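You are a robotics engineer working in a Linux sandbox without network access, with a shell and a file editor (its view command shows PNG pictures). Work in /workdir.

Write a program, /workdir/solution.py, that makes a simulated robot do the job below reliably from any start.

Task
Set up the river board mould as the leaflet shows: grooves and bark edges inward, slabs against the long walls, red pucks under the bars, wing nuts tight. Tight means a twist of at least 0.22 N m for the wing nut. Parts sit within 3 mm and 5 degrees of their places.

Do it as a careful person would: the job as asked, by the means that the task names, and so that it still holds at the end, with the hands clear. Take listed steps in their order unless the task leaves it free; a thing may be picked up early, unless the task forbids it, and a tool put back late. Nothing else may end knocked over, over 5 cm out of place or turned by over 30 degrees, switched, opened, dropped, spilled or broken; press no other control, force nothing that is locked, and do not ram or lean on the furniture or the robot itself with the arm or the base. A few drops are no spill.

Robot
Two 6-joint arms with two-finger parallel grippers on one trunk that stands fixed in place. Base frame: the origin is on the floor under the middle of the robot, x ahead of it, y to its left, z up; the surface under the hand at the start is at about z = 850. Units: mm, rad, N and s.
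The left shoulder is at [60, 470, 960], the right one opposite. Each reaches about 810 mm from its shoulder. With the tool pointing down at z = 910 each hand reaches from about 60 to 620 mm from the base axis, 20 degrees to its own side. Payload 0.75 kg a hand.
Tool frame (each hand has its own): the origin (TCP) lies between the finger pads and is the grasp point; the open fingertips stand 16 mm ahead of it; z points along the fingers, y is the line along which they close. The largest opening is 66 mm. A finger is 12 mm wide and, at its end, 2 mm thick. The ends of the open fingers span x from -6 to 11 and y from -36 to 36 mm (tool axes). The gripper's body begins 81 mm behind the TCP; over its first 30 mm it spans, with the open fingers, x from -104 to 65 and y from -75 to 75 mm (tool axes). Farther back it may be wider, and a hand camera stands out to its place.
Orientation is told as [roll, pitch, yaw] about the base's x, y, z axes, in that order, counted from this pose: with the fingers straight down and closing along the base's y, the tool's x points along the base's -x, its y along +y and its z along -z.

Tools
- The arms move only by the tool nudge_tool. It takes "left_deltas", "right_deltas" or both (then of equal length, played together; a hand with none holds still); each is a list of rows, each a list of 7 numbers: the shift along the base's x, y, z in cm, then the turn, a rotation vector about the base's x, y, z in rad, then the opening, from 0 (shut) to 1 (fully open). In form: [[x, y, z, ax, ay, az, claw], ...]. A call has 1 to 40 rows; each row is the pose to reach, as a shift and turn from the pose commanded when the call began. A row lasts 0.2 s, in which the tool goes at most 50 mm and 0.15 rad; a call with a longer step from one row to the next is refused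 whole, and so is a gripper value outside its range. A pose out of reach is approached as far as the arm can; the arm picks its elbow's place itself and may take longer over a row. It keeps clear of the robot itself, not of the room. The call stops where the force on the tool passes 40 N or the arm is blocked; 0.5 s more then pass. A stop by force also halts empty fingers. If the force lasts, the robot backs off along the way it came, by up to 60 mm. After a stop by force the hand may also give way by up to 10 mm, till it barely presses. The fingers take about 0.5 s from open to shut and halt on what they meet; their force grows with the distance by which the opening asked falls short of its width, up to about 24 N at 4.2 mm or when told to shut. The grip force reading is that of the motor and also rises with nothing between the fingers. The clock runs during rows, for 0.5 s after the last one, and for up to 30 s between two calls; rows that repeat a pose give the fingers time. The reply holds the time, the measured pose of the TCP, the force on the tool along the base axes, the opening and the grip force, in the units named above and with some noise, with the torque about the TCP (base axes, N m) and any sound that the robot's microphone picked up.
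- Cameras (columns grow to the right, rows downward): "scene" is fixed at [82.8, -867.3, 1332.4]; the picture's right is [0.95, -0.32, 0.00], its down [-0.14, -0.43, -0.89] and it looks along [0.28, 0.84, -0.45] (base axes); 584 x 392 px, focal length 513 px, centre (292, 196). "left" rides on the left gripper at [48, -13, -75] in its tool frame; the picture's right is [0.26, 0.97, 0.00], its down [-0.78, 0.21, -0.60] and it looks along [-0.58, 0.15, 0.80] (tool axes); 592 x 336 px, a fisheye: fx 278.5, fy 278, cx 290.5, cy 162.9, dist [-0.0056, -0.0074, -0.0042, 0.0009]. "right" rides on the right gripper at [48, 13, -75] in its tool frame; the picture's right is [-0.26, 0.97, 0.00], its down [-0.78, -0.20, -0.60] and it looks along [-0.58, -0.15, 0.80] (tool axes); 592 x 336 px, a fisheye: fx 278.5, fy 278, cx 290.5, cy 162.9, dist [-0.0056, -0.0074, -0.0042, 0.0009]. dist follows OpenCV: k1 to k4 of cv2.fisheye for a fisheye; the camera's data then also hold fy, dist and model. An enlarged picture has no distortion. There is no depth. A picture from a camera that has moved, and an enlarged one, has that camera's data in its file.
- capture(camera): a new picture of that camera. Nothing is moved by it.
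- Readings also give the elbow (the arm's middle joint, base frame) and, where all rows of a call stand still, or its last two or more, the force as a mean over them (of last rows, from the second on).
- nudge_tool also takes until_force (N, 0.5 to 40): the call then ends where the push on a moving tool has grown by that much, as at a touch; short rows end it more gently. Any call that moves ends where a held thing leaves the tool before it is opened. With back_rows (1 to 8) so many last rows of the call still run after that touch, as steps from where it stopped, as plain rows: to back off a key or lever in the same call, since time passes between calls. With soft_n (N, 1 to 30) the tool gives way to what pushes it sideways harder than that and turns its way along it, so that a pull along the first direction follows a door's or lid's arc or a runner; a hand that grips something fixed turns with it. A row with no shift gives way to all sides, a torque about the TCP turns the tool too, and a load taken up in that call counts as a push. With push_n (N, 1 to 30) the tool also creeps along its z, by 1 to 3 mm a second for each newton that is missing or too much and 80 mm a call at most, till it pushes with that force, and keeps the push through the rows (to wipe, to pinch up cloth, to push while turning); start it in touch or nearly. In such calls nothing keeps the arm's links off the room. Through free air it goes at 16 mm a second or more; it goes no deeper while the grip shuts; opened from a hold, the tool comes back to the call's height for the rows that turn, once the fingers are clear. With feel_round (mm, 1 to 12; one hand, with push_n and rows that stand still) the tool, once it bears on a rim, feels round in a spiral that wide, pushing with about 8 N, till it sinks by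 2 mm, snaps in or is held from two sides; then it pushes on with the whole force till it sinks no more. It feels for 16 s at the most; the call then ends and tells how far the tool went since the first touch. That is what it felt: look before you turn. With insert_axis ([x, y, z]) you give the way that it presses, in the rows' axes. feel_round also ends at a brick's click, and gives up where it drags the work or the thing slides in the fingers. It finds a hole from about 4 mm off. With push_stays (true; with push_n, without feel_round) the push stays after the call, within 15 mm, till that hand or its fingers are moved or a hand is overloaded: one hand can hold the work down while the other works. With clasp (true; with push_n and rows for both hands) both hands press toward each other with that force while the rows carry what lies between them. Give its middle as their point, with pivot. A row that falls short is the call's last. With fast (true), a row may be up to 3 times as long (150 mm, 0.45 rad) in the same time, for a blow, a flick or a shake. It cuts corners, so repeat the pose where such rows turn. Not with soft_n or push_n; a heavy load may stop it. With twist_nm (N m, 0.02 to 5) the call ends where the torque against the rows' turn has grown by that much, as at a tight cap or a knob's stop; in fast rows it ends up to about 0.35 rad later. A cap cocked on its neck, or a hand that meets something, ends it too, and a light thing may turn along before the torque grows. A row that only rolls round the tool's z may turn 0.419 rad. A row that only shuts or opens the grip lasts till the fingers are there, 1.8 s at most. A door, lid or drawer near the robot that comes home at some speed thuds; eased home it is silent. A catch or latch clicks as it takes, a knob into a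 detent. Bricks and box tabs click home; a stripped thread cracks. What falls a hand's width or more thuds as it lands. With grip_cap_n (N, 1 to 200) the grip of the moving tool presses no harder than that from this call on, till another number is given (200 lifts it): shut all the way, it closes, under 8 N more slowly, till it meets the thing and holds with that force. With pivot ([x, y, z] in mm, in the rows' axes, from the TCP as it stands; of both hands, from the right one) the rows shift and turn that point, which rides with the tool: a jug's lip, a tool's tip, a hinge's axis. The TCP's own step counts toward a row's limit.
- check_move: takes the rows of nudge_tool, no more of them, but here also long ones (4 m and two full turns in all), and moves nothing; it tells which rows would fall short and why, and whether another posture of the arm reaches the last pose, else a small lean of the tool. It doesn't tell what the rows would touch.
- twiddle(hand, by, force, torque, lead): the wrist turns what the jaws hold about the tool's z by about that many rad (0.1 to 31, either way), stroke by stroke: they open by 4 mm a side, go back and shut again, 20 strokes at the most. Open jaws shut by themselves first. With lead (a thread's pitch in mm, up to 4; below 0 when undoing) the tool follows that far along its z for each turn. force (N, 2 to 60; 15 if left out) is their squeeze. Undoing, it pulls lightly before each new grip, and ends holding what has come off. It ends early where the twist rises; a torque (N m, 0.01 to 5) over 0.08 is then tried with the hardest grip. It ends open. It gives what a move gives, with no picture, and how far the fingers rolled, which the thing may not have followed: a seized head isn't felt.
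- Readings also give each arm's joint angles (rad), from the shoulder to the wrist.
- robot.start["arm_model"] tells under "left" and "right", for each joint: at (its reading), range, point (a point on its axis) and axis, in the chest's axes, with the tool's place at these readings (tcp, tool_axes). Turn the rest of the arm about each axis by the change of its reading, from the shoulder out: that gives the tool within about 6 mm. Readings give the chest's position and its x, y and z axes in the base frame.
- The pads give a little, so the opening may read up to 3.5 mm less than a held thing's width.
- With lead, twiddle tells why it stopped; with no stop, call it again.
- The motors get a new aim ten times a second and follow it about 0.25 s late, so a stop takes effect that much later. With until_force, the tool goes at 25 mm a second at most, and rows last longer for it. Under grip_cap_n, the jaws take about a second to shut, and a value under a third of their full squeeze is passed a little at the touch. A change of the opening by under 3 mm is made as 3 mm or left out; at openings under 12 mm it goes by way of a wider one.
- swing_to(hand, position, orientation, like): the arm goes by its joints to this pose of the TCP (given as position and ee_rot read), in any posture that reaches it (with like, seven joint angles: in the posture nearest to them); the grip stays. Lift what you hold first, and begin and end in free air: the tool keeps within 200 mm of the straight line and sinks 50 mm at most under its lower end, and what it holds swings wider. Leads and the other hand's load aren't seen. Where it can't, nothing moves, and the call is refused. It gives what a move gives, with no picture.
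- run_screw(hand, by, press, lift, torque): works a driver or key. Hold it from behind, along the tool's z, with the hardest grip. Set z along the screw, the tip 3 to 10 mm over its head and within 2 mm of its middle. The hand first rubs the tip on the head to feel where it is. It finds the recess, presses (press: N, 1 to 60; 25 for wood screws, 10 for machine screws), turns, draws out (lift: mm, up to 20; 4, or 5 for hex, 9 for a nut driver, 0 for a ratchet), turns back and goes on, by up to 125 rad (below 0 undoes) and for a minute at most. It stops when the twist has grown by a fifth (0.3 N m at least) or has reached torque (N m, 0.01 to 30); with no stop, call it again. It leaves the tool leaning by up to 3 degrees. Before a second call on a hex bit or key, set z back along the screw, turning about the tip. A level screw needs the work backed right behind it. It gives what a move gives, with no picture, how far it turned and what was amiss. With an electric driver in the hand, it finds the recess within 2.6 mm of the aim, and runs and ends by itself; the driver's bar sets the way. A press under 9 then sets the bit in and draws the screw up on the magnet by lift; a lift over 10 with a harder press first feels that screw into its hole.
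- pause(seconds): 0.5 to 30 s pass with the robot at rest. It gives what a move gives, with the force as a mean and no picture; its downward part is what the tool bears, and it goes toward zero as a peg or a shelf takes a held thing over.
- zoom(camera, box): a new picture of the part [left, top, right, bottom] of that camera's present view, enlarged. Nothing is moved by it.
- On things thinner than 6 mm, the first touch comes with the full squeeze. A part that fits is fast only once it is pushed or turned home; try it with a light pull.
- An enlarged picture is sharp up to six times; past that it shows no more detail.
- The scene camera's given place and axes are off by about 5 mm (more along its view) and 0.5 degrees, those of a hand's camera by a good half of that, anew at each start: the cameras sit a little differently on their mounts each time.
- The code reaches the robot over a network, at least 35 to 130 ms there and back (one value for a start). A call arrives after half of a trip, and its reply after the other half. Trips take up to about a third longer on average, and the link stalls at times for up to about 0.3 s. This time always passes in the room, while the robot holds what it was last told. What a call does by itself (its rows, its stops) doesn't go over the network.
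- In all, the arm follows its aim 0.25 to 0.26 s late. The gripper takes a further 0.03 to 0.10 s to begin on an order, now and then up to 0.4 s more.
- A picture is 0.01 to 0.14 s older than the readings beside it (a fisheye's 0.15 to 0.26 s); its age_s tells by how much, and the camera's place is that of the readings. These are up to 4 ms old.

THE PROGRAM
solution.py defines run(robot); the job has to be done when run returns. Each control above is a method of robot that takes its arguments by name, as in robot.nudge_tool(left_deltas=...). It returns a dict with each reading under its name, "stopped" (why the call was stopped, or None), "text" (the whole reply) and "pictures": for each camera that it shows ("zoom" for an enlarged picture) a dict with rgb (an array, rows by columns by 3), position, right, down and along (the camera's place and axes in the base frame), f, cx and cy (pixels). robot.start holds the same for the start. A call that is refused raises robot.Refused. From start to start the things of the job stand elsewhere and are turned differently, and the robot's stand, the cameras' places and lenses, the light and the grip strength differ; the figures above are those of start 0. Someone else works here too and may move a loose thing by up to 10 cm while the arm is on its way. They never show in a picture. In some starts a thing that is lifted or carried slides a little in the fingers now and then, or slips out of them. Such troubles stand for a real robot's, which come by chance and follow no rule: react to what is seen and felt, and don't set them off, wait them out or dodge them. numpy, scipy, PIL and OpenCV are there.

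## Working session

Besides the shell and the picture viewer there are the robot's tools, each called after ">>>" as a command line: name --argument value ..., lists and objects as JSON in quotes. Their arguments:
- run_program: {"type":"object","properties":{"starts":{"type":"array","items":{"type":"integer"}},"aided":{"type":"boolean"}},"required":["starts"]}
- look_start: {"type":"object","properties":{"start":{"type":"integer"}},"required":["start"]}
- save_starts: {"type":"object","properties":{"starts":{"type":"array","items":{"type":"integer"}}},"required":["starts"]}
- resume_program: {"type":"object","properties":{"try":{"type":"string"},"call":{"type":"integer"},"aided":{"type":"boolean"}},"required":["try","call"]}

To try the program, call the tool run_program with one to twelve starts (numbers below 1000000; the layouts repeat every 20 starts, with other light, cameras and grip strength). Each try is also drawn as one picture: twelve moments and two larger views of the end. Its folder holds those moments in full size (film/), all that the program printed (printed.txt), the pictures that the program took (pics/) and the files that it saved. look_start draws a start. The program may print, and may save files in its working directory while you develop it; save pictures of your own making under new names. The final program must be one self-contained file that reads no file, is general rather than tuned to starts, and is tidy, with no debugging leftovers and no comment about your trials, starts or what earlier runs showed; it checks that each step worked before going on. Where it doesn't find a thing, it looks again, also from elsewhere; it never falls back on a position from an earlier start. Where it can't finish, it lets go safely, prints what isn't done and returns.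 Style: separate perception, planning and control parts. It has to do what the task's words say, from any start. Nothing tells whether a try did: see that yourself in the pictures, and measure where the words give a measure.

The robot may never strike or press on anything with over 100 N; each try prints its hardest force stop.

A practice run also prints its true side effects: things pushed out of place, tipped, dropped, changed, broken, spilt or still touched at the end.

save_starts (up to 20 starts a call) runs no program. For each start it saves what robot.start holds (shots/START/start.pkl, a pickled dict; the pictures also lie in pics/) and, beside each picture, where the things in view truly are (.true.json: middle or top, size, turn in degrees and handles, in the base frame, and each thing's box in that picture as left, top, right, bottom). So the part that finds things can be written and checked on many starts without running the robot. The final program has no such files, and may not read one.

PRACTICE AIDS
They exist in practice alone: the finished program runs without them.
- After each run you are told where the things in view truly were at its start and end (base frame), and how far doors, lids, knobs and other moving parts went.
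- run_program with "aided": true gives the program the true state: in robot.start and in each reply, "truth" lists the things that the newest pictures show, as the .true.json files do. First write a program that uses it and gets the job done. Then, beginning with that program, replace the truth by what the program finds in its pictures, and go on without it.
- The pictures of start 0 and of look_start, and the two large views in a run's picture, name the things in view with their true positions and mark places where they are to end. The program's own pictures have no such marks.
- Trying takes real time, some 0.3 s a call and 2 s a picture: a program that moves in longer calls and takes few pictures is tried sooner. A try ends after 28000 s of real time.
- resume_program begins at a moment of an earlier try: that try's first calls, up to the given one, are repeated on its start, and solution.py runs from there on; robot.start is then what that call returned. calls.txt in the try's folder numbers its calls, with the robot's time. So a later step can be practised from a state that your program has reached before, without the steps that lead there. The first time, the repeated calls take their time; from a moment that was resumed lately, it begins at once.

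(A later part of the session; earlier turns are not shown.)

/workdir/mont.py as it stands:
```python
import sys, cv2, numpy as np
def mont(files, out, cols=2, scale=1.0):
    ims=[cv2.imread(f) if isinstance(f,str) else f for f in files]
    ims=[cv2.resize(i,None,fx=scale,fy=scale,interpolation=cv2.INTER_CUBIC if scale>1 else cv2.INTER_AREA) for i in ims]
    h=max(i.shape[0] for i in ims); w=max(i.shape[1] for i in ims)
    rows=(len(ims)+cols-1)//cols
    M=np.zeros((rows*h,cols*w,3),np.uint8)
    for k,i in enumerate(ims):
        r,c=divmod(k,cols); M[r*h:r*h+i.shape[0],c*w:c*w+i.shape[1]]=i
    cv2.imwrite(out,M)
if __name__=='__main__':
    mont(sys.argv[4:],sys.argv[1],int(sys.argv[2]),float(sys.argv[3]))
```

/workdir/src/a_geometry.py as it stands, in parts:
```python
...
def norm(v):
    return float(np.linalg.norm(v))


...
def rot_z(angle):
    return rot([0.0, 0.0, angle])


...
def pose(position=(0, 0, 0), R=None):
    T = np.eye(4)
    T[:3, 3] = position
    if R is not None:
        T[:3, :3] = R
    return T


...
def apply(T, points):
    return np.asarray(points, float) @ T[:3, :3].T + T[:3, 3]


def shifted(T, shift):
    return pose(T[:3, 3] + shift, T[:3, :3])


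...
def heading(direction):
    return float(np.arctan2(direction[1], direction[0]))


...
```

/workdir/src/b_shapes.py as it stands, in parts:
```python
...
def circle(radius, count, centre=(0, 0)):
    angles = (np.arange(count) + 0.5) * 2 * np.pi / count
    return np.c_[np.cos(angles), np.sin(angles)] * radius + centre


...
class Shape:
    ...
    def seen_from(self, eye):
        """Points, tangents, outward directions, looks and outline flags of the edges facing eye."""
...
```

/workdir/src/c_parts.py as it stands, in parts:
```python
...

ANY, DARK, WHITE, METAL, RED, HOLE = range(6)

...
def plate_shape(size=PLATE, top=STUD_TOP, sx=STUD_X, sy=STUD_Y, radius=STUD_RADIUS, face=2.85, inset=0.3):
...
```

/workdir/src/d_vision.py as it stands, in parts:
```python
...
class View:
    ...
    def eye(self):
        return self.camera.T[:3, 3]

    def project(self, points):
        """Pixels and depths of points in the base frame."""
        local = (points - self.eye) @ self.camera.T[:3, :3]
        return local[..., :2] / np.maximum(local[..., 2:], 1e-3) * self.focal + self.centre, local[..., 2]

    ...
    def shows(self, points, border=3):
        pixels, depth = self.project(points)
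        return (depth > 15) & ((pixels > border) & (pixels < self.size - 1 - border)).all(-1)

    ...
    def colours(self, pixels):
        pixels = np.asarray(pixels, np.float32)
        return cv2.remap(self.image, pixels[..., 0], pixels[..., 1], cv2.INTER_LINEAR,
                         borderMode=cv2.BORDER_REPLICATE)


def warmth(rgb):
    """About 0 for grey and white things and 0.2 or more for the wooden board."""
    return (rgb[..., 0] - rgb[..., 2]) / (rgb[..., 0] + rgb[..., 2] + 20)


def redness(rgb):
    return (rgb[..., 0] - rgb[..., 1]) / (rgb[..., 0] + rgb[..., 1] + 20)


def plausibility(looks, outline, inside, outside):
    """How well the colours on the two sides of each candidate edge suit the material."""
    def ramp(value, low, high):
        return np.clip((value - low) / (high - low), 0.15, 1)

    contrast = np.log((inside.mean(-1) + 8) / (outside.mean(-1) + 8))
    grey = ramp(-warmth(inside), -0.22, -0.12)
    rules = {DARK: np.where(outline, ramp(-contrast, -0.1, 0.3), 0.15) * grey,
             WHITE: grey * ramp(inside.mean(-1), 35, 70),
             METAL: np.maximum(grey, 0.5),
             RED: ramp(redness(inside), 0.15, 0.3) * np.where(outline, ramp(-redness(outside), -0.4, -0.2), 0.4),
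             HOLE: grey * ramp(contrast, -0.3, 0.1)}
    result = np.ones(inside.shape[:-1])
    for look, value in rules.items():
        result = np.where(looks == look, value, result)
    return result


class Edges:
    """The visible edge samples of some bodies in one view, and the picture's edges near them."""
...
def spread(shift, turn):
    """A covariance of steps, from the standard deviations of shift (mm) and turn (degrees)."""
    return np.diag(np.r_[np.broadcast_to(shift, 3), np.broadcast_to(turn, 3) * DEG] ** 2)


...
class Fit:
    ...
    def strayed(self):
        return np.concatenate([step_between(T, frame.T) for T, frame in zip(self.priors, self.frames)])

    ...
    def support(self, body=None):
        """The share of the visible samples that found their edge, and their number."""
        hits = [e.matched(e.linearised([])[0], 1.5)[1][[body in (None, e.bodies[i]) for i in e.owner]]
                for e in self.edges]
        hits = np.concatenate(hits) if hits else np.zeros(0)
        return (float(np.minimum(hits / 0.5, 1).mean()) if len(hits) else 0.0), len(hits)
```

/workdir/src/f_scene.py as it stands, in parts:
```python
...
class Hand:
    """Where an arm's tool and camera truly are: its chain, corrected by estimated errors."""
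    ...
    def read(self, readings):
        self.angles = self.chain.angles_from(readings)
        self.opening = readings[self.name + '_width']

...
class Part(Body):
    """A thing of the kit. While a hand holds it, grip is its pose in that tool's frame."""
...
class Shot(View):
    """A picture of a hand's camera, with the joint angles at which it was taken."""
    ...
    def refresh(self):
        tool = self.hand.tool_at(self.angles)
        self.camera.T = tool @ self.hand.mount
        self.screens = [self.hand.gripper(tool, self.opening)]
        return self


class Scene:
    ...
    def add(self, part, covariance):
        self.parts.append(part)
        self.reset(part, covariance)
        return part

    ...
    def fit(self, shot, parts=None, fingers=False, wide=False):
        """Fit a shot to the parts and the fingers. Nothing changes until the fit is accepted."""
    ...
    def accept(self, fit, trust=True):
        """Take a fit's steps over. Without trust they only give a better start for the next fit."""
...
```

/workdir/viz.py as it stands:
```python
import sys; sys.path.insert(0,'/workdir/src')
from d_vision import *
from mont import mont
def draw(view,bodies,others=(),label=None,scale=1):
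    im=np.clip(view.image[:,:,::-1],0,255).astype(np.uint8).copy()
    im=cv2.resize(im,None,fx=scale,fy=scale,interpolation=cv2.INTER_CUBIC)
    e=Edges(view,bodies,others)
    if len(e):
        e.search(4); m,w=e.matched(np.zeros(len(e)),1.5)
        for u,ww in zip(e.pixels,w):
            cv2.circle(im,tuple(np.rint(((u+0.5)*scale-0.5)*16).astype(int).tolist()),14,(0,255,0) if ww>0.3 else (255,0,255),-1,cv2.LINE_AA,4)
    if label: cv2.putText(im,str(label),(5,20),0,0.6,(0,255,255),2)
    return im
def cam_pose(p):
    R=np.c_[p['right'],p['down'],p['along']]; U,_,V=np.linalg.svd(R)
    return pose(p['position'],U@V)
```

>>> run_program --starts '[0,4,6,12,1,7]'

```text
start 0: the program ran to its end; ended at 84 s after 47 calls; force stops 0; side effects: none; picture: runs/010_start0/film.png
truly, at the start (base frame, mm): long mould wall middle [527.0, 10.0, 882.0], turned -96.0 degrees; end wall middle [379.0, 487.0, 882.0], turned -62.0 degrees; clamp bar middle [390.0, -199.0, 870.0], turned -96.0 degrees; long mould wall middle [586.0, 4.0, 882.0], turned 84.0 degrees; end wall middle [566.0, 546.0, 876.0], turned -59.0 degrees; clamp bar middle [384.0, -259.0, 870.0], turned -96.0 degrees; walnut slab middle [455.0, 250.0, 874.0], turned 174.0 degrees; ash slab middle [465.0, 341.0, 874.0], turned 174.0 degrees; pressure puck middle [283.0, -309.0, 869.0], turned -96.0 degrees; wide washer middle [278.0, -361.0, 871.0], turned -96.0 degrees; pressure puck middle [353.0, -316.0, 869.0], turned -96.0 degrees; wide washer middle [347.0, -368.0, 871.0], turned -96.0 degrees; pressure puck middle [433.0, -328.0, 869.0], turned 84.0 degrees; wide washer middle [417.0, -375.0, 871.0], turned -96.0 degrees; pressure puck middle [546.0, -366.0, 869.0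], turned -24.0 degrees; wide washer middle [487.0, -383.0, 871.0], turned -96.0 degrees
truly, at the end (base frame, mm): long mould wall middle [527.0, 10.0, 882.0], turned -96.0 degrees; end wall middle [379.0, 487.0, 882.0], turned -62.0 degrees; clamp bar middle [390.0, -199.0, 870.0], turned -96.0 degrees; long mould wall middle [586.0, 4.0, 882.0], turned 84.0 degrees; end wall middle [566.0, 546.0, 876.0], turned -59.0 degrees; clamp bar middle [384.0, -259.0, 870.0], turned -96.0 degrees; walnut slab middle [455.0, 250.0, 874.0], turned 174.0 degrees; ash slab middle [465.0, 341.0, 874.0], turned 174.0 degrees; pressure puck middle [283.0, -309.0, 869.0], turned -96.0 degrees; wide washer middle [278.0, -361.0, 871.0], turned -96.0 degrees; pressure puck middle [353.0, -316.0, 869.0], turned -96.0 degrees; wide washer middle [347.0, -368.0, 871.0], turned -96.0 degrees; pressure puck middle [433.0, -328.0, 869.0], turned 84.0 degrees; wide washer middle [417.0, -375.0, 871.0], turned -96.0 degrees; pressure puck middle [546.0, -366.0, 869.0], turned -24.0 degrees; wide washer middle [487.0, -383.0, 871.0], turned -96.0 degrees

start 4: the program ran to its end; ended at 81 s after 47 calls; force stops 0; side effects: none; picture: runs/010_start4/film.png
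truly, at the start (base frame, mm): long mould wall middle [527.0, 10.0, 882.0], turned -96.0 degrees; end wall middle [429.0, 420.0, 882.0], turned 97.0 degrees; clamp bar middle [390.0, -199.0, 870.0], turned -96.0 degrees; long mould wall middle [586.0, 4.0, 882.0], turned 84.0 degrees; end wall middle [578.0, 549.0, 860.0], turned 111.0 degrees; clamp bar middle [384.0, -259.0, 870.0], turned -96.0 degrees; walnut slab middle [455.0, 250.0, 874.0], turned 174.0 degrees; ash slab middle [465.0, 341.0, 874.0], turned 174.0 degrees; pressure puck middle [283.0, -309.0, 869.0], turned -96.0 degrees; wide washer middle [278.0, -361.0, 871.0], turned -96.0 degrees; pressure puck middle [353.0, -316.0, 869.0], turned -96.0 degrees; wide washer middle [347.0, -368.0, 871.0], turned -96.0 degrees; pressure puck middle [432.0, -326.0, 869.0], turned 169.0 degrees; wide washer middle [417.0, -375.0, 871.0], turned -96.0 degrees; pressure puck middle [529.0, -353.0, 869.0], turned 47.0 degrees; wide washer middle [487.0, -383.0, 871.0], turned -96.0 degrees
truly, at the end (base frame, mm): long mould wall middle [527.0, 10.0, 882.0], turned -96.0 degrees; end wall middle [429.0, 420.0, 882.0], turned 97.0 degrees; clamp bar middle [390.0, -199.0, 870.0], turned -96.0 degrees; long mould wall middle [586.0, 4.0, 882.0], turned 84.0 degrees; end wall middle [578.0, 549.0, 860.0], turned 111.0 degrees; clamp bar middle [384.0, -259.0, 870.0], turned -96.0 degrees; walnut slab middle [455.0, 250.0, 874.0], turned 174.0 degrees; ash slab middle [465.0, 341.0, 874.0], turned 174.0 degrees; pressure puck middle [283.0, -309.0, 869.0], turned -96.0 degrees; wide washer middle [278.0, -361.0, 871.0], turned -96.0 degrees; pressure puck middle [353.0, -316.0, 869.0], turned -96.0 degrees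; wide washer middle [347.0, -368.0, 871.0], turned -96.0 degrees; pressure puck middle [432.0, -326.0, 869.0], turned 169.0 degrees; wide washer middle [417.0, -375.0, 871.0], turned -96.0 degrees; pressure puck middle [529.0, -353.0, 869.0], turned 47.0 degrees; wide washer middle [487.0, -383.0, 871.0], turned -96.0 degrees

start 6: the program ran to its end; ended at 80 s after 47 calls; force stops 0; side effects: none; picture: runs/010_start6/film.png
truly, at the start (base frame, mm): long mould wall middle [527.0, 60.0, 882.0], turned -96.0 degrees; end wall middle [433.0, 477.0, 882.0], turned -96.0 degrees; clamp bar middle [390.0, -149.0, 870.0], turned -96.0 degrees; long mould wall middle [586.0, 54.0, 882.0], turned 84.0 degrees; end wall middle [480.0, 610.0, 860.0], turned -94.0 degrees; clamp bar middle [384.0, -209.0, 870.0], turned -96.0 degrees; walnut slab middle [455.0, 300.0, 874.0], turned 174.0 degrees; ash slab middle [465.0, 391.0, 874.0], turned 174.0 degrees; pressure puck middle [283.0, -259.0, 869.0], turned -96.0 degrees; wide washer middle [278.0, -311.0, 871.0], turned -96.0 degrees; pressure puck middle [353.0, -266.0, 869.0], turned -96.0 degrees; wide washer middle [347.0, -318.0, 871.0], turned -96.0 degrees; pressure puck middle [422.0, -273.0, 869.0], turned -96.0 degrees; wide washer middle [417.0, -326.0, 871.0], turned -96.0 degrees; pressure puck middle [534.0, -277.0, 869.0], turned -113.0 degrees; wide washer middle [487.0, -333.0, 871.0], turned -96.0 degrees
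truly, at the end (base frame, mm): long mould wall middle [527.0, 60.0, 882.0], turned -96.0 degrees; end wall middle [433.0, 477.0, 882.0], turned -96.0 degrees; clamp bar middle [390.0, -149.0, 870.0], turned -96.0 degrees; long mould wall middle [586.0, 54.0, 882.0], turned 84.0 degrees; end wall middle [480.0, 610.0, 860.0], turned -94.0 degrees; clamp bar middle [384.0, -209.0, 870.0], turned -96.0 degrees; walnut slab middle [455.0, 300.0, 874.0], turned 174.0 degrees; ash slab middle [465.0, 391.0, 874.0], turned 174.0 degrees; pressure puck middle [283.0, -259.0, 869.0], turned -96.0 degrees; wide washer middle [278.0, -311.0, 871.0], turned -96.0 degrees; pressure puck middle [353.0, -266.0, 869.0], turned -96.0 degrees; wide washer middle [347.0, -318.0, 871.0], turned -96.0 degrees; pressure puck middle [422.0, -273.0, 869.0], turned -96.0 degrees; wide washer middle [417.0, -326.0, 871.0], turned -96.0 degrees; pressure puck middle [534.0, -277.0, 869.0], turned -113.0 degrees; wing nut middle [271.0, -374.0, 872.0], turned -96.0 degrees

start 12: the program ran to its end; ended at 83 s after 47 calls; force stops 0; side effects: none; picture: runs/010_start12/film.png
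truly, at the start (base frame, mm): long mould wall middle [526.0, 10.0, 882.0], turned -96.0 degrees; end wall middle [433.0, 427.0, 882.0], turned -96.0 degrees; clamp bar middle [390.0, -199.0, 870.0], turned -96.0 degrees; long mould wall middle [570.0, -31.0, 882.0], turned -88.0 degrees; end wall middle [508.0, 548.0, 877.0], turned 42.0 degrees; clamp bar middle [384.0, -259.0, 870.0], turned -96.0 degrees; walnut slab middle [455.0, 250.0, 874.0], turned 174.0 degrees; ash slab middle [465.0, 341.0, 874.0], turned 174.0 degrees; pressure puck middle [283.0, -309.0, 869.0], turned -96.0 degrees; wide washer middle [278.0, -361.0, 871.0], turned -96.0 degrees; pressure puck middle [353.0, -316.0, 869.0], turned -96.0 degrees; wide washer middle [347.0, -368.0, 871.0], turned -96.0 degrees; pressure puck middle [422.0, -323.0, 869.0], turned -96.0 degrees; wide washer middle [417.0, -375.0, 871.0], turned -96.0 degrees; pressure puck middle [536.0, -351.0, 869.0], turned 102.0 degrees; wide washer middle [487.0, -383.0, 871.0], turned -96.0 degrees
truly, at the end (base frame, mm): long mould wall middle [526.0, 10.0, 882.0], turned -96.0 degrees; end wall middle [433.0, 427.0, 882.0], turned -96.0 degrees; clamp bar middle [390.0, -199.0, 870.0], turned -96.0 degrees; long mould wall middle [570.0, -31.0, 882.0], turned -88.0 degrees; end wall middle [508.0, 548.0, 877.0], turned 42.0 degrees; clamp bar middle [384.0, -259.0, 870.0], turned -96.0 degrees; walnut slab middle [455.0, 250.0, 874.0], turned 174.0 degrees; ash slab middle [465.0, 341.0, 874.0], turned 174.0 degrees; pressure puck middle [283.0, -309.0, 869.0], turned -96.0 degrees; wide washer middle [278.0, -361.0, 871.0], turned -96.0 degrees; pressure puck middle [353.0, -316.0, 869.0], turned -96.0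 degrees; wide washer middle [347.0, -368.0, 871.0], turned -96.0 degrees; pressure puck middle [422.0, -323.0, 869.0], turned -96.0 degrees; wide washer middle [417.0, -375.0, 871.0], turned -96.0 degrees; pressure puck middle [536.0, -351.0, 869.0], turned 102.0 degrees; wide washer middle [487.0, -383.0, 871.0], turned -96.0 degrees

start 1: the program ran to its end; ended at 82 s after 47 calls; force stops 0; side effects: none; picture: runs/010_start1/film.png
truly, at the start (base frame, mm): long mould wall middle [577.0, 110.0, 882.0], turned -96.0 degrees; end wall middle [483.0, 527.0, 882.0], turned -96.0 degrees; clamp bar middle [440.0, -99.0, 870.0], turned -96.0 degrees; long mould wall middle [636.0, 104.0, 882.0], turned 84.0 degrees; end wall middle [568.0, 571.0, 882.0], turned -96.0 degrees; clamp bar middle [434.0, -159.0, 870.0], turned -96.0 degrees; walnut slab middle [505.0, 350.0, 874.0], turned 174.0 degrees; ash slab middle [515.0, 441.0, 874.0], turned 174.0 degrees; pressure puck middle [333.0, -209.0, 869.0], turned -96.0 degrees; wide washer middle [328.0, -261.0, 871.0], turned -96.0 degrees; pressure puck middle [403.0, -216.0, 869.0], turned -96.0 degrees; wide washer middle [397.0, -268.0, 871.0], turned -96.0 degrees; pressure puck middle [472.0, -223.0, 869.0], turned -96.0 degrees; wide washer middle [467.0, -275.0, 871.0], turned -96.0 degrees; pressure puck middle [577.0, -223.0, 869.0], turned -26.0 degrees; wide washer middle [537.0, -283.0, 871.0], turned -96.0 degrees
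truly, at the end (base frame, mm): long mould wall middle [577.0, 110.0, 882.0], turned -96.0 degrees; end wall middle [483.0, 527.0, 882.0], turned -96.0 degrees; clamp bar middle [440.0, -99.0, 870.0], turned -96.0 degrees; long mould wall middle [636.0, 104.0, 882.0], turned 84.0 degrees; end wall middle [568.0, 571.0, 882.0], turned -96.0 degrees; clamp bar middle [434.0, -159.0, 870.0], turned -96.0 degrees; walnut slab middle [505.0, 350.0, 874.0], turned 174.0 degrees; ash slab middle [515.0, 441.0, 874.0], turned 174.0 degrees; pressure puck middle [333.0, -209.0, 869.0], turned -96.0 degrees; wide washer middle [328.0, -261.0, 871.0], turned -96.0 degrees; pressure puck middle [403.0, -216.0, 869.0], turned -96.0 degrees; wide washer middle [397.0, -268.0, 871.0], turned -96.0 degrees; pressure puck middle [472.0, -223.0, 869.0], turned -96.0 degrees; pressure puck middle [577.0, -223.0, 869.0], turned -26.0 degrees; wing nut middle [321.0, -324.0, 872.0], turned -96.0 degrees; wing nut middle [391.0, -331.0, 872.0], turned -96.0 degrees

start 7: the program ran to its end; ended at 85 s after 47 calls; force stops 0; side effects: none; picture: runs/010_start7/film.png
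truly, at the start (base frame, mm): long mould wall middle [577.0, -40.0, 882.0], turned -96.0 degrees; end wall middle [483.0, 377.0, 882.0], turned -96.0 degrees; clamp bar middle [440.0, -249.0, 870.0], turned -96.0 degrees; long mould wall middle [622.0, -30.0, 882.0], turned 89.0 degrees; end wall middle [591.0, 509.0, 870.0], turned -115.0 degrees; clamp bar middle [434.0, -309.0, 870.0], turned -96.0 degrees; walnut slab middle [505.0, 200.0, 874.0], turned 174.0 degrees; ash slab middle [515.0, 291.0, 874.0], turned 174.0 degrees; pressure puck middle [333.0, -359.0, 869.0], turned -96.0 degrees; wide washer middle [328.0, -411.0, 871.0], turned -96.0 degrees; pressure puck middle [403.0, -366.0, 869.0], turned -96.0 degrees; wide washer middle [397.0, -418.0, 871.0], turned -96.0 degrees; pressure puck middle [489.0, -386.0, 869.0], turned 83.0 degrees; wide washer middle [467.0, -425.0, 871.0], turned -96.0 degrees; pressure puck middle [565.0, -385.0, 869.0], turned 56.0 degrees; wide washer middle [537.0, -433.0, 871.0], turned -96.0 degrees
truly, at the end (base frame, mm): long mould wall middle [577.0, -40.0, 882.0], turned -96.0 degrees; end wall middle [483.0, 377.0, 882.0], turned -96.0 degrees; clamp bar middle [440.0, -249.0, 870.0], turned -96.0 degrees; long mould wall middle [622.0, -30.0, 882.0], turned 89.0 degrees; end wall middle [591.0, 509.0, 870.0], turned -115.0 degrees; clamp bar middle [434.0, -309.0, 870.0], turned -96.0 degrees; walnut slab middle [505.0, 200.0, 874.0], turned 174.0 degrees; ash slab middle [515.0, 291.0, 874.0], turned 174.0 degrees; pressure puck middle [333.0, -359.0, 869.0], turned -96.0 degrees; wide washer middle [328.0, -411.0, 871.0], turned -96.0 degrees; pressure puck middle [403.0, -366.0, 869.0], turned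 -96.0 degrees; wide washer middle [397.0, -418.0, 871.0], turned -96.0 degrees; pressure puck middle [489.0, -386.0, 869.0], turned 83.0 degrees; wide washer middle [467.0, -425.0, 871.0], turned -96.0 degrees; pressure puck middle [565.0, -385.0, 869.0], turned 56.0 degrees; wide washer middle [537.0, -433.0, 871.0], turned -96.0 degrees
```

```bash
cd /workdir; rm tmp/a.png; python3 mont.py tmp/a.png 6 0.45 runs/010_start12/pics/*zoom.png; cat runs/010_start12/pics/$(ls runs/010_start12/pics | grep zoom.json | head -1)
```

```text
{"position": [267.8, -35.8, 1147.9], "right": [0.3841, 0.9106, 0.1529], "down": [0.6727, -0.3894, 0.6292], "along": [0.6325, -0.1388, -0.762], "f": 288.5, "cx": 282.5, "cy": 383.9, "age_s": 0.223}
```

View /workdir/tmp/a.png

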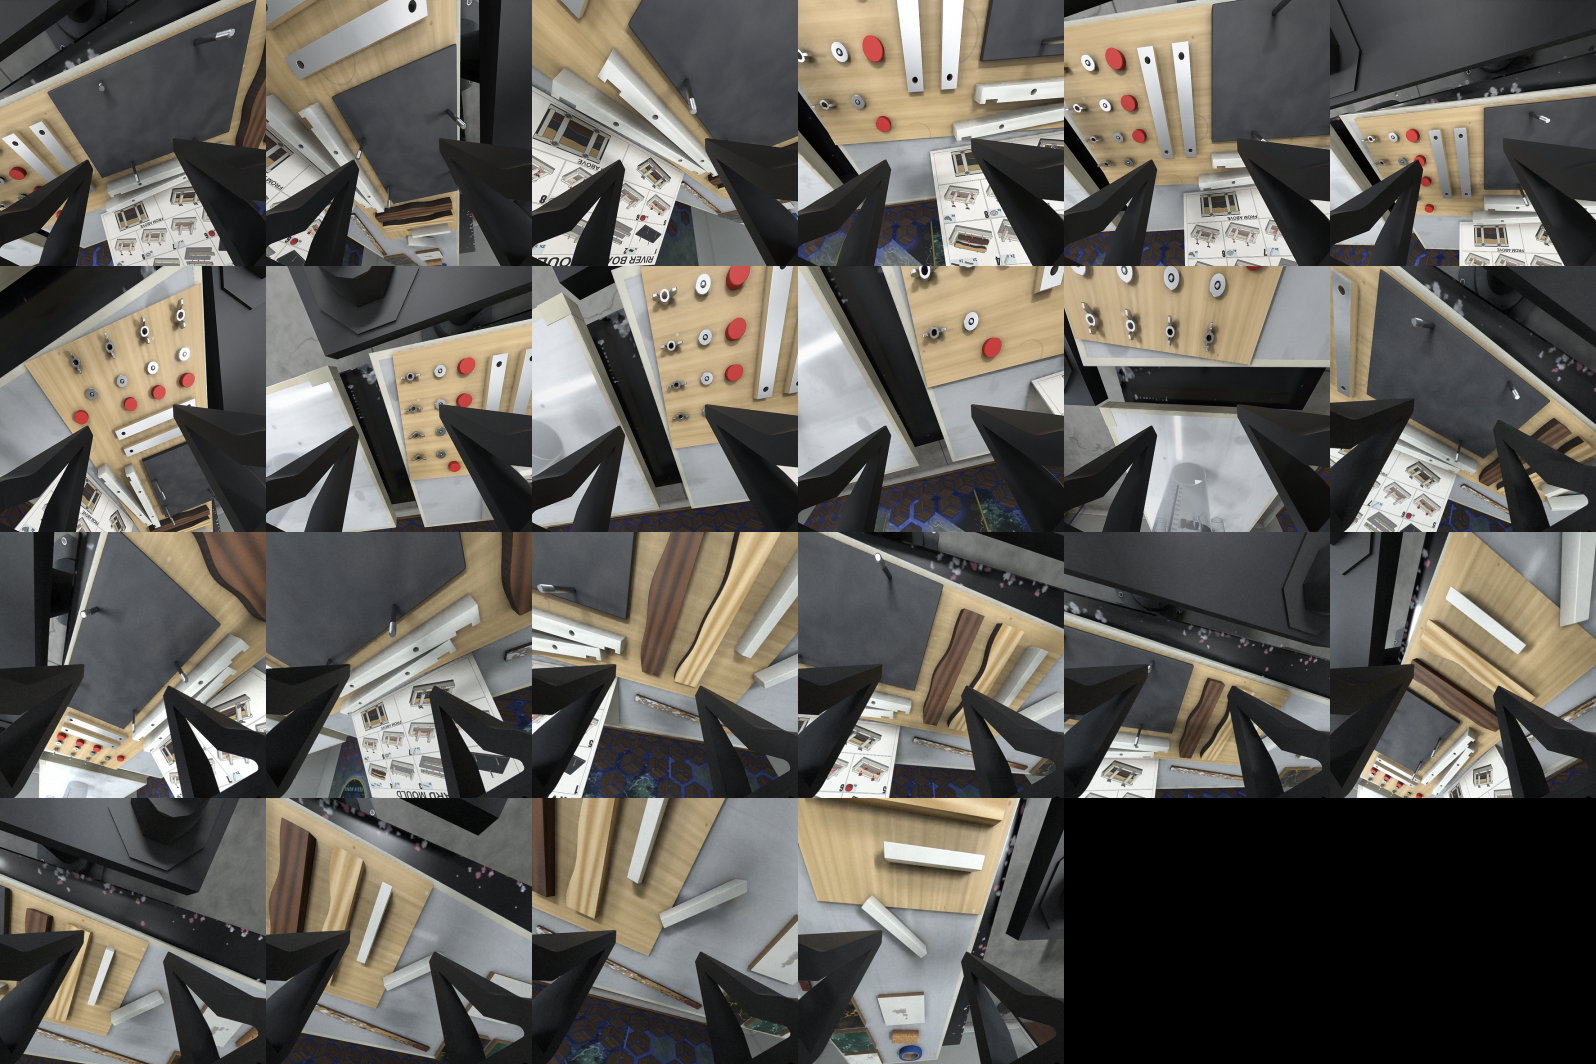

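```bash
cd /workdir; cat > src/g_search.py <<'E'
from f_scene import *
# ======================================================================================
# Perception 3: finding parts without knowing where they lie
# ======================================================================================


def ramp(value, low, high):
    return np.clip((value - low) / (high - low), 0, 1)


def board_colour(shots):
    """The middling colour of the wood that fills most of the pictures."""
    pixels = np.vstack([shot.image[::6, ::6].reshape(-1, 3) for shot in shots])
    wooden = (warmth(pixels) > 0.14) & (redness(pixels) < 0.15) & (pixels[:, 0] > 90)
    return np.median(pixels[wooden], 0) if wooden.sum() > 50 else np.array([185.0, 155, 110])


def colour_match(look, rgb, wood):
    """How well colours suit a material, from 0 to 1, in light that gives the board the colour wood."""
    warm, red, bright = warmth(rgb) - warmth(wood), redness(rgb) - redness(wood), rgb.mean(-1) / wood.mean()
    grey = ramp(-warm, 0.06, 0.13)
    return {DARK: grey * ramp(-bright, -0.8, -0.6),
            WHITE: grey * ramp(bright, 0.6, 0.9),
            METAL: grey * ramp(bright, 0.2, 0.35),
            RED: ramp(red, 0.18, 0.3),
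            WALNUT: ramp(-bright, -0.8, -0.65) * ramp(red, 0.01, 0.06) * ramp(-red, -0.3, -0.2),
            ASH: ramp(bright, 0.7, 0.9) * (1 - grey)}[look]


class Overhead:
    """Shots redrawn as seen from straight above at one height: their edges and how well their colour suits a look."""

    DIRECTIONS = 12

    def __init__(self, shots, z, low, high, cell, look, covers=()):
        self.low, self.cell, self.z = np.asarray(low, float), cell, z
        xs, ys = np.meshgrid(*(np.arange(a, b, cell) for a, b in zip(low, high)))
        points = np.dstack([xs, ys, np.full(xs.shape, z)])
        self.seen, sums = np.zeros(xs.shape), np.zeros((*xs.shape, 3))
        for shot in shots:
            seen = shot.shows(points)
            if not seen.any():
                continue
            sparse = points[::3, ::3]
            hidden = shot.hidden(sparse.reshape(-1, 3), covers).reshape(sparse.shape[:2]).astype(np.uint8)
            seen &= cv2.dilate(hidden, np.ones((3, 3))).repeat(3, 0).repeat(3, 1)[:len(xs), :xs.shape[1]] == 0
            rgb = shot.colours(shot.project(points)[0])
            dx, dy = (cv2.Sobel(np.sqrt(rgb + 10), -1, *order, scale=1 / 4) for order in ((1, 0), (0, 1)))
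            energy = (dx * dx + dy * dy).sum(-1) + 0.6
            weight = seen * ((shot.eye[2] - z) / np.linalg.norm(points - shot.eye, axis=-1)) ** 6
            sums += weight[..., None] * np.dstack([(dx * dx - dy * dy).sum(-1) / energy, 2 * (dx * dy).sum(-1) / energy,
                                                   colour_match(look, rgb, board_colour([shot]))])
            self.seen += weight
        means = (sums / (self.seen[..., None] + 0.01)).astype(np.float32)
        unseen = (0.01 / (self.seen + 0.01)).astype(np.float32)
        doubled = 2 * np.pi * np.arange(self.DIRECTIONS) / self.DIRECTIONS
        self.edges = [np.maximum(means[..., 0] * np.cos(a) + means[..., 1] * np.sin(a), 0).astype(np.float32) + 0.25 * unseen
                      for a in doubled]
        self.colour = means[..., 2] + 0.4 * unseen

    def soften(self, tolerance):
        """Let edges count that lie up to tolerance beside their place."""
        size = 2 * round(tolerance / self.cell) + 1
        self.edges = [cv2.blur(cv2.dilate(layer, np.ones((size, size))), (size, size)) for layer in self.edges]
        return self

    def sweep(self, templates, most, apart):
        """The best places of templates. Each is a pose at x = y = 0, the points and normals of its
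        outline, and points inside. Returns scores and poses, with the best first."""
        pad = int(max(np.abs(t[1]).max() for t in templates) / self.cell) + 2
        *edges, colour = (np.pad(layer, pad) for layer in (*self.edges, self.colour))
        rows, columns = self.colour.shape

        def mean(layers, points):
            total = np.zeros((rows, columns), np.float32)
            for layer, (x, y) in zip(layers, np.rint(points / self.cell).astype(int) + pad):
                total += layer[y:y + rows, x:x + columns]
            return total / len(points)

        best, which = np.zeros((rows, columns), np.float32), np.zeros((rows, columns), int)
        for index, (_, outline, normals, inside) in enumerate(templates):
            bins = np.rint(np.arctan2(normals[:, 1], normals[:, 0]) / np.pi * self.DIRECTIONS).astype(int)
            score = mean([edges[b % self.DIRECTIONS] for b in bins], outline) * mean(itertools.repeat(colour), inside)
            which[score > best] = index
            best = np.maximum(best, score)
        found = []
        for _ in range(most):
            y, x = np.unravel_index(best.argmax(), best.shape)
            found.append((float(best[y, x]), shifted(templates[which[y, x]][0], [*(self.low + np.array([x, y]) * self.cell), 0])))
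            cv2.circle(best, (int(x), int(y)), round(apart / self.cell), 0, -1)
        return found


def spread_out(points, count):
    """Indices of some points that lie far from each other."""
    chosen, distance = [0], np.linalg.norm(points - points[0], axis=1)
    while len(chosen) < min(count, len(points)):
        chosen.append(int(distance.argmax()))
        distance = np.minimum(distance, np.linalg.norm(points - points[chosen[-1]], axis=1))
    return chosen


def top_templates(shape, rest, yaws):
    """Templates of the top face of a shape that rests at the pose rest."""
    height = np.sort(apply(rest, shape.samples[:, :3])[:, 2])[-len(shape.samples) // 4]
    seen = shape.seen_from(apply(inv(rest), [0, 0, 1e5]))
    points, normals = apply(rest, seen[:, :3]), seen[:, 6:9] @ rest[:3, :3].T
    top = np.abs(points[:, 2] - height) < 1
    points, normals = points[top], normals[top]
    some = spread_out(np.c_[points[:, :2] / np.ptp(points[:, :2], axis=0) ** 0.5, normals[:, :2]], 56)
    low, high = points.min(0), points.max(0)
    grid = np.array([[x, y, height - 1] for x in np.linspace(low[0], high[0], 12)[1:-1]
                     for y in np.linspace(low[1], high[1], 12)[1:-1]])
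    grid = grid[np.min([solid.distance(apply(inv(rest), grid)) for solid in shape.solids], 0) < -0.5]
    grid = grid[spread_out(grid, 20)]
    turns = [pose(R=rot_z(yaw)) for yaw in yaws]
    return height, [(turn @ rest, *(apply(turn, p)[:, :2] for p in (points[some], normals[some], grid))) for turn in turns]
E
sed -i 's/^ANY, DARK, WHITE, METAL, RED, HOLE = range(6)/ANY, DARK, WHITE, METAL, RED, HOLE, WALNUT, ASH = range(8)/' src/c_parts.py
python3 - <<'E'
s=open('/workdir/src/d_vision.py').read()
s=s.replace('''    def ramp(value, low, high):
        return np.clip((value - low) / (high - low), 0.15, 1)

''','')
s=s.replace("def warmth(rgb):",'''def ramp(value, low, high, least=0.0):
    return np.clip((value - low) / (high - low), least, 1)


def warmth(rgb):''')
s=s.replace('''    contrast = np.log(''','''    rise = functools.partial(ramp, least=0.15)
    contrast = np.log(''')
a=s.index('    grey = ramp(-warmth'); b=s.index('    result = np.ones')
s=s[:a]+s[a:b].replace('ramp(','rise(')+s[b:]
open('/workdir/src/d_vision.py','w').write(s)
s=open('/workdir/src/g_search.py').read()
s=s.replace('''def ramp(value, low, high):
    return np.clip((value - low) / (high - low), 0, 1)


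''','')
open('/workdir/src/g_search.py','w').write(s)
E
cat > tmp/s1.py <<'E'
import sys,time,pickle,glob; sys.path.insert(0,'/workdir')
from viz import *
from g_search import *
np.set_printoptions(precision=2,suppress=True,linewidth=170)
class K:
    def __init__(s,name,shape): s.name,s.shape,s.mass=name,shape,0
def load(path):
    st,out=pickle.load(open(path,'rb')); sc=Scene(st); H={h.name:h for h in sc.hands}
    for h in sc.hands: h.opening=66.1
    return sc,[Shot(H[n],p) for n,w,p in out]
def calib(sc,shots,verbose=True):
    t=time.time()
    for h in sc.hands:
        for s in [s for s in shots if s.hand is h][3:6]:
            f=sc.fit(s,[],fingers=True,wide=True); sc.accept(f)
        if verbose: print(h.name,'mount',h.errors[Hand.MOUNT]*[1,1,1,57,57,57],f.support())
    shape=plate_shape(); z=879.
    hh,tem=top_templates(shape,pose((0,0,z)),np.arange(-180,0,4)*DEG)
    o=Overhead([s.refresh() for s in shots if s.hand.name=='right'][:6],hh,(100,-400),(800,400),5,DARK).soften(8)
    c=o.sweep(tem,3,60)
    if verbose: print(hh,[(round(a,2),T[:3,3],round(heading(T[:3,0])/DEG)) for a,T in c],time.time()-t)
    plate=sc.add(Part(K('plate',shape),c[0][1]),spread([25,25,3],[0.02,0.02,5]))
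    for h in sc.hands[::-1]:
        mine=[s for s in shots if s.hand is h]
        for i,s in enumerate(mine):
            if len(Edges(s.refresh(),[plate]))<120: continue
            f=sc.fit(s,wide=True); sc.accept(f,False); f=sc.fit(s,wide=True); sup=f.support()
            if verbose: print(h.name,i,np.round(sup,2),f.strayed()[:6]*[1,1,1,57,57,57],plate.at,round(heading(plate.T[:3,0])/DEG,2))
            if sup[0]>0.45: sc.accept(f)
    if verbose: print(time.time()-t)
    return plate
if __name__=='__main__':
    for p in sys.argv[1:]:
        sc,shots=load(p+'/survey.pkl'); plate=calib(sc,shots)
    mont([draw(s.refresh(),[plate]) for s in shots[:6]+shots[11:17]],'tmp/a.png',4,0.65)
E
python3 tmp/s1.py runs/010_start12
```

```text
left mount [-0.59  1.66 -2.11 -0.03  0.12  0.04] (0.961460457884167, 129)
right mount [ 3.81 -2.67  1.59  0.19  0.    0.22] (0.9631989050216963, 127)
878.7 [(0.9, array([370.,  20., 879.]), -96), (0.6, array([375., -40., 879.]), -92), (0.59, array([385.,  80., 879.]), -100)] 0.2875235080718994
right 0 [  0.92 290.  ] [ 0.01  0.01 -0.02  0.   -0.    0.  ] [376.28  27.97 879.15] -94.67
right 1 [  0.72 260.  ] [ 0.14 -0.22  0.14 -0.02  0.03  0.05] [375.81  27.41 879.15] -94.79
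right 4 [  0.61 117.  ] [-0.49 -0.2   0.25  0.03  0.   -0.02] [375.27  27.6  879.01] -95.56
right 5 [  0.68 155.  ] [-0.02 -0.19 -0.16  0.02 -0.    0.03] [374.99  27.2  878.83] -95.46
right 6 [  0.75 172.  ] [ 0.02  0.   -0.02 -0.   -0.01  0.  ] [375.43  27.4  878.64] -95.42
left 0 [  0.88 266.  ] [ 0.07  0.06  0.   -0.03  0.02 -0.  ] [376.93  25.56 878.82] -95.62
left 1 [  0.93 248.  ] [ 0.05  0.03  0.04 -0.01 -0.01 -0.02] [377.46  25.31 878.75] -95.69
left 4 [  0.94 131.  ] [ 0.2  -0.1  -0.16 -0.01  0.03 -0.01] [377.01  25.14 878.84] -95.64
left 5 [  0.72 178.  ] [-0.03  0.04  0.11 -0.01 -0.01 -0.02] [377.16  24.9  878.53] -95.65
left 6 [  0.54 164.  ] [ 0.15  0.2  -0.03 -0.03  0.05  0.03] [377.18  24.92 878.33] -95.66
1.253843069076538
```

```bash
cd /workdir; python3 - <<'E'
import json,glob
seen={}
for s in range(20):
    for f in glob.glob(f'shots/{s}/pics/*.true.json'):
        d=json.load(open(f)); d=d if isinstance(d,list) else d.get('things',d)
        for t in d:
            seen.setdefault((t['name'],tuple(t['size'])),[]).append(s)
            if s==0 and t['name'] in('wing nut','ash slab') : last=t
for k,v in seen.items(): print(k,sorted(set(v)))
print(last)
E
cat > tmp/s2.py <<'E'
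import sys; sys.path.insert(0,'/workdir/tmp')
from s1 import *
ims=[]
for p in sys.argv[1:]:
    sc,shots=load(p+'/survey.pkl'); plate=calib(sc,shots,False)
    X,Y=np.meshgrid(np.arange(-180,180,0.5),np.arange(-390,-170,0.5)); P=apply(plate.T,np.dstack([Y,X,np.full(X.shape,7.5)]))
    for i in (14,19):
        s=shots[i].refresh(); ims.append(np.clip(s.colours(s.project(P)[0]),0,255).astype(np.uint8)[:,:,::-1])
mont(ims,'tmp/a.png',2,1)
E
python3 tmp/s2.py runs/010_start0 runs/010_start4 runs/010_start1
```

```text
('long mould wall', (340.0, 25.0, 40.0)) [0, 1, 2, 3, 4, 5, 6, 7, 8, 9, 10, 11, 12, 13, 14, 15, 16, 17, 18, 19]
('end wall', (20.0, 162.0, 40.0)) [0, 1, 2, 3, 4, 5, 6, 7, 8, 9, 10, 11, 12, 13, 14, 15, 16, 17, 18, 19]
('clamp bar', (28.0, 210.0, 16.0)) [0, 1, 2, 3, 4, 5, 6, 7, 8, 9, 10, 11, 12, 13, 14, 15, 16, 17, 18, 19]
('walnut slab', (278.0, 55.0, 25.0)) [0, 1, 2, 3, 4, 5, 6, 7, 8, 9, 10, 11, 12, 13, 14, 15, 16, 17, 18, 19]
('ash slab', (278.0, 57.0, 25.0)) [0, 1, 2, 3, 4, 5, 6, 7, 8, 9, 10, 11, 12, 13, 14, 15, 16, 17, 18, 19]
('pressure puck', (30.0, 30.0, 15.0)) [0, 1, 2, 3, 4, 5, 6, 7, 8, 9, 10, 11, 12, 13, 14, 15, 16, 17, 18, 19]
('wide washer', (24.0, 23.0, 2.0)) [0, 1, 2, 3, 4, 5, 6, 7, 8, 9, 10, 11, 12, 13, 14, 15, 16, 17, 18, 19]
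{'name': 'ash slab', 'centre': [465.0, 341.0, 874.0], 'size': [278.0, 57.0, 25.0], 'yaw': 174.0, 'tilt': 0, 'foot_top_z': [862.0, 887.0], 'box': [374, 94, 494, 243]}
```

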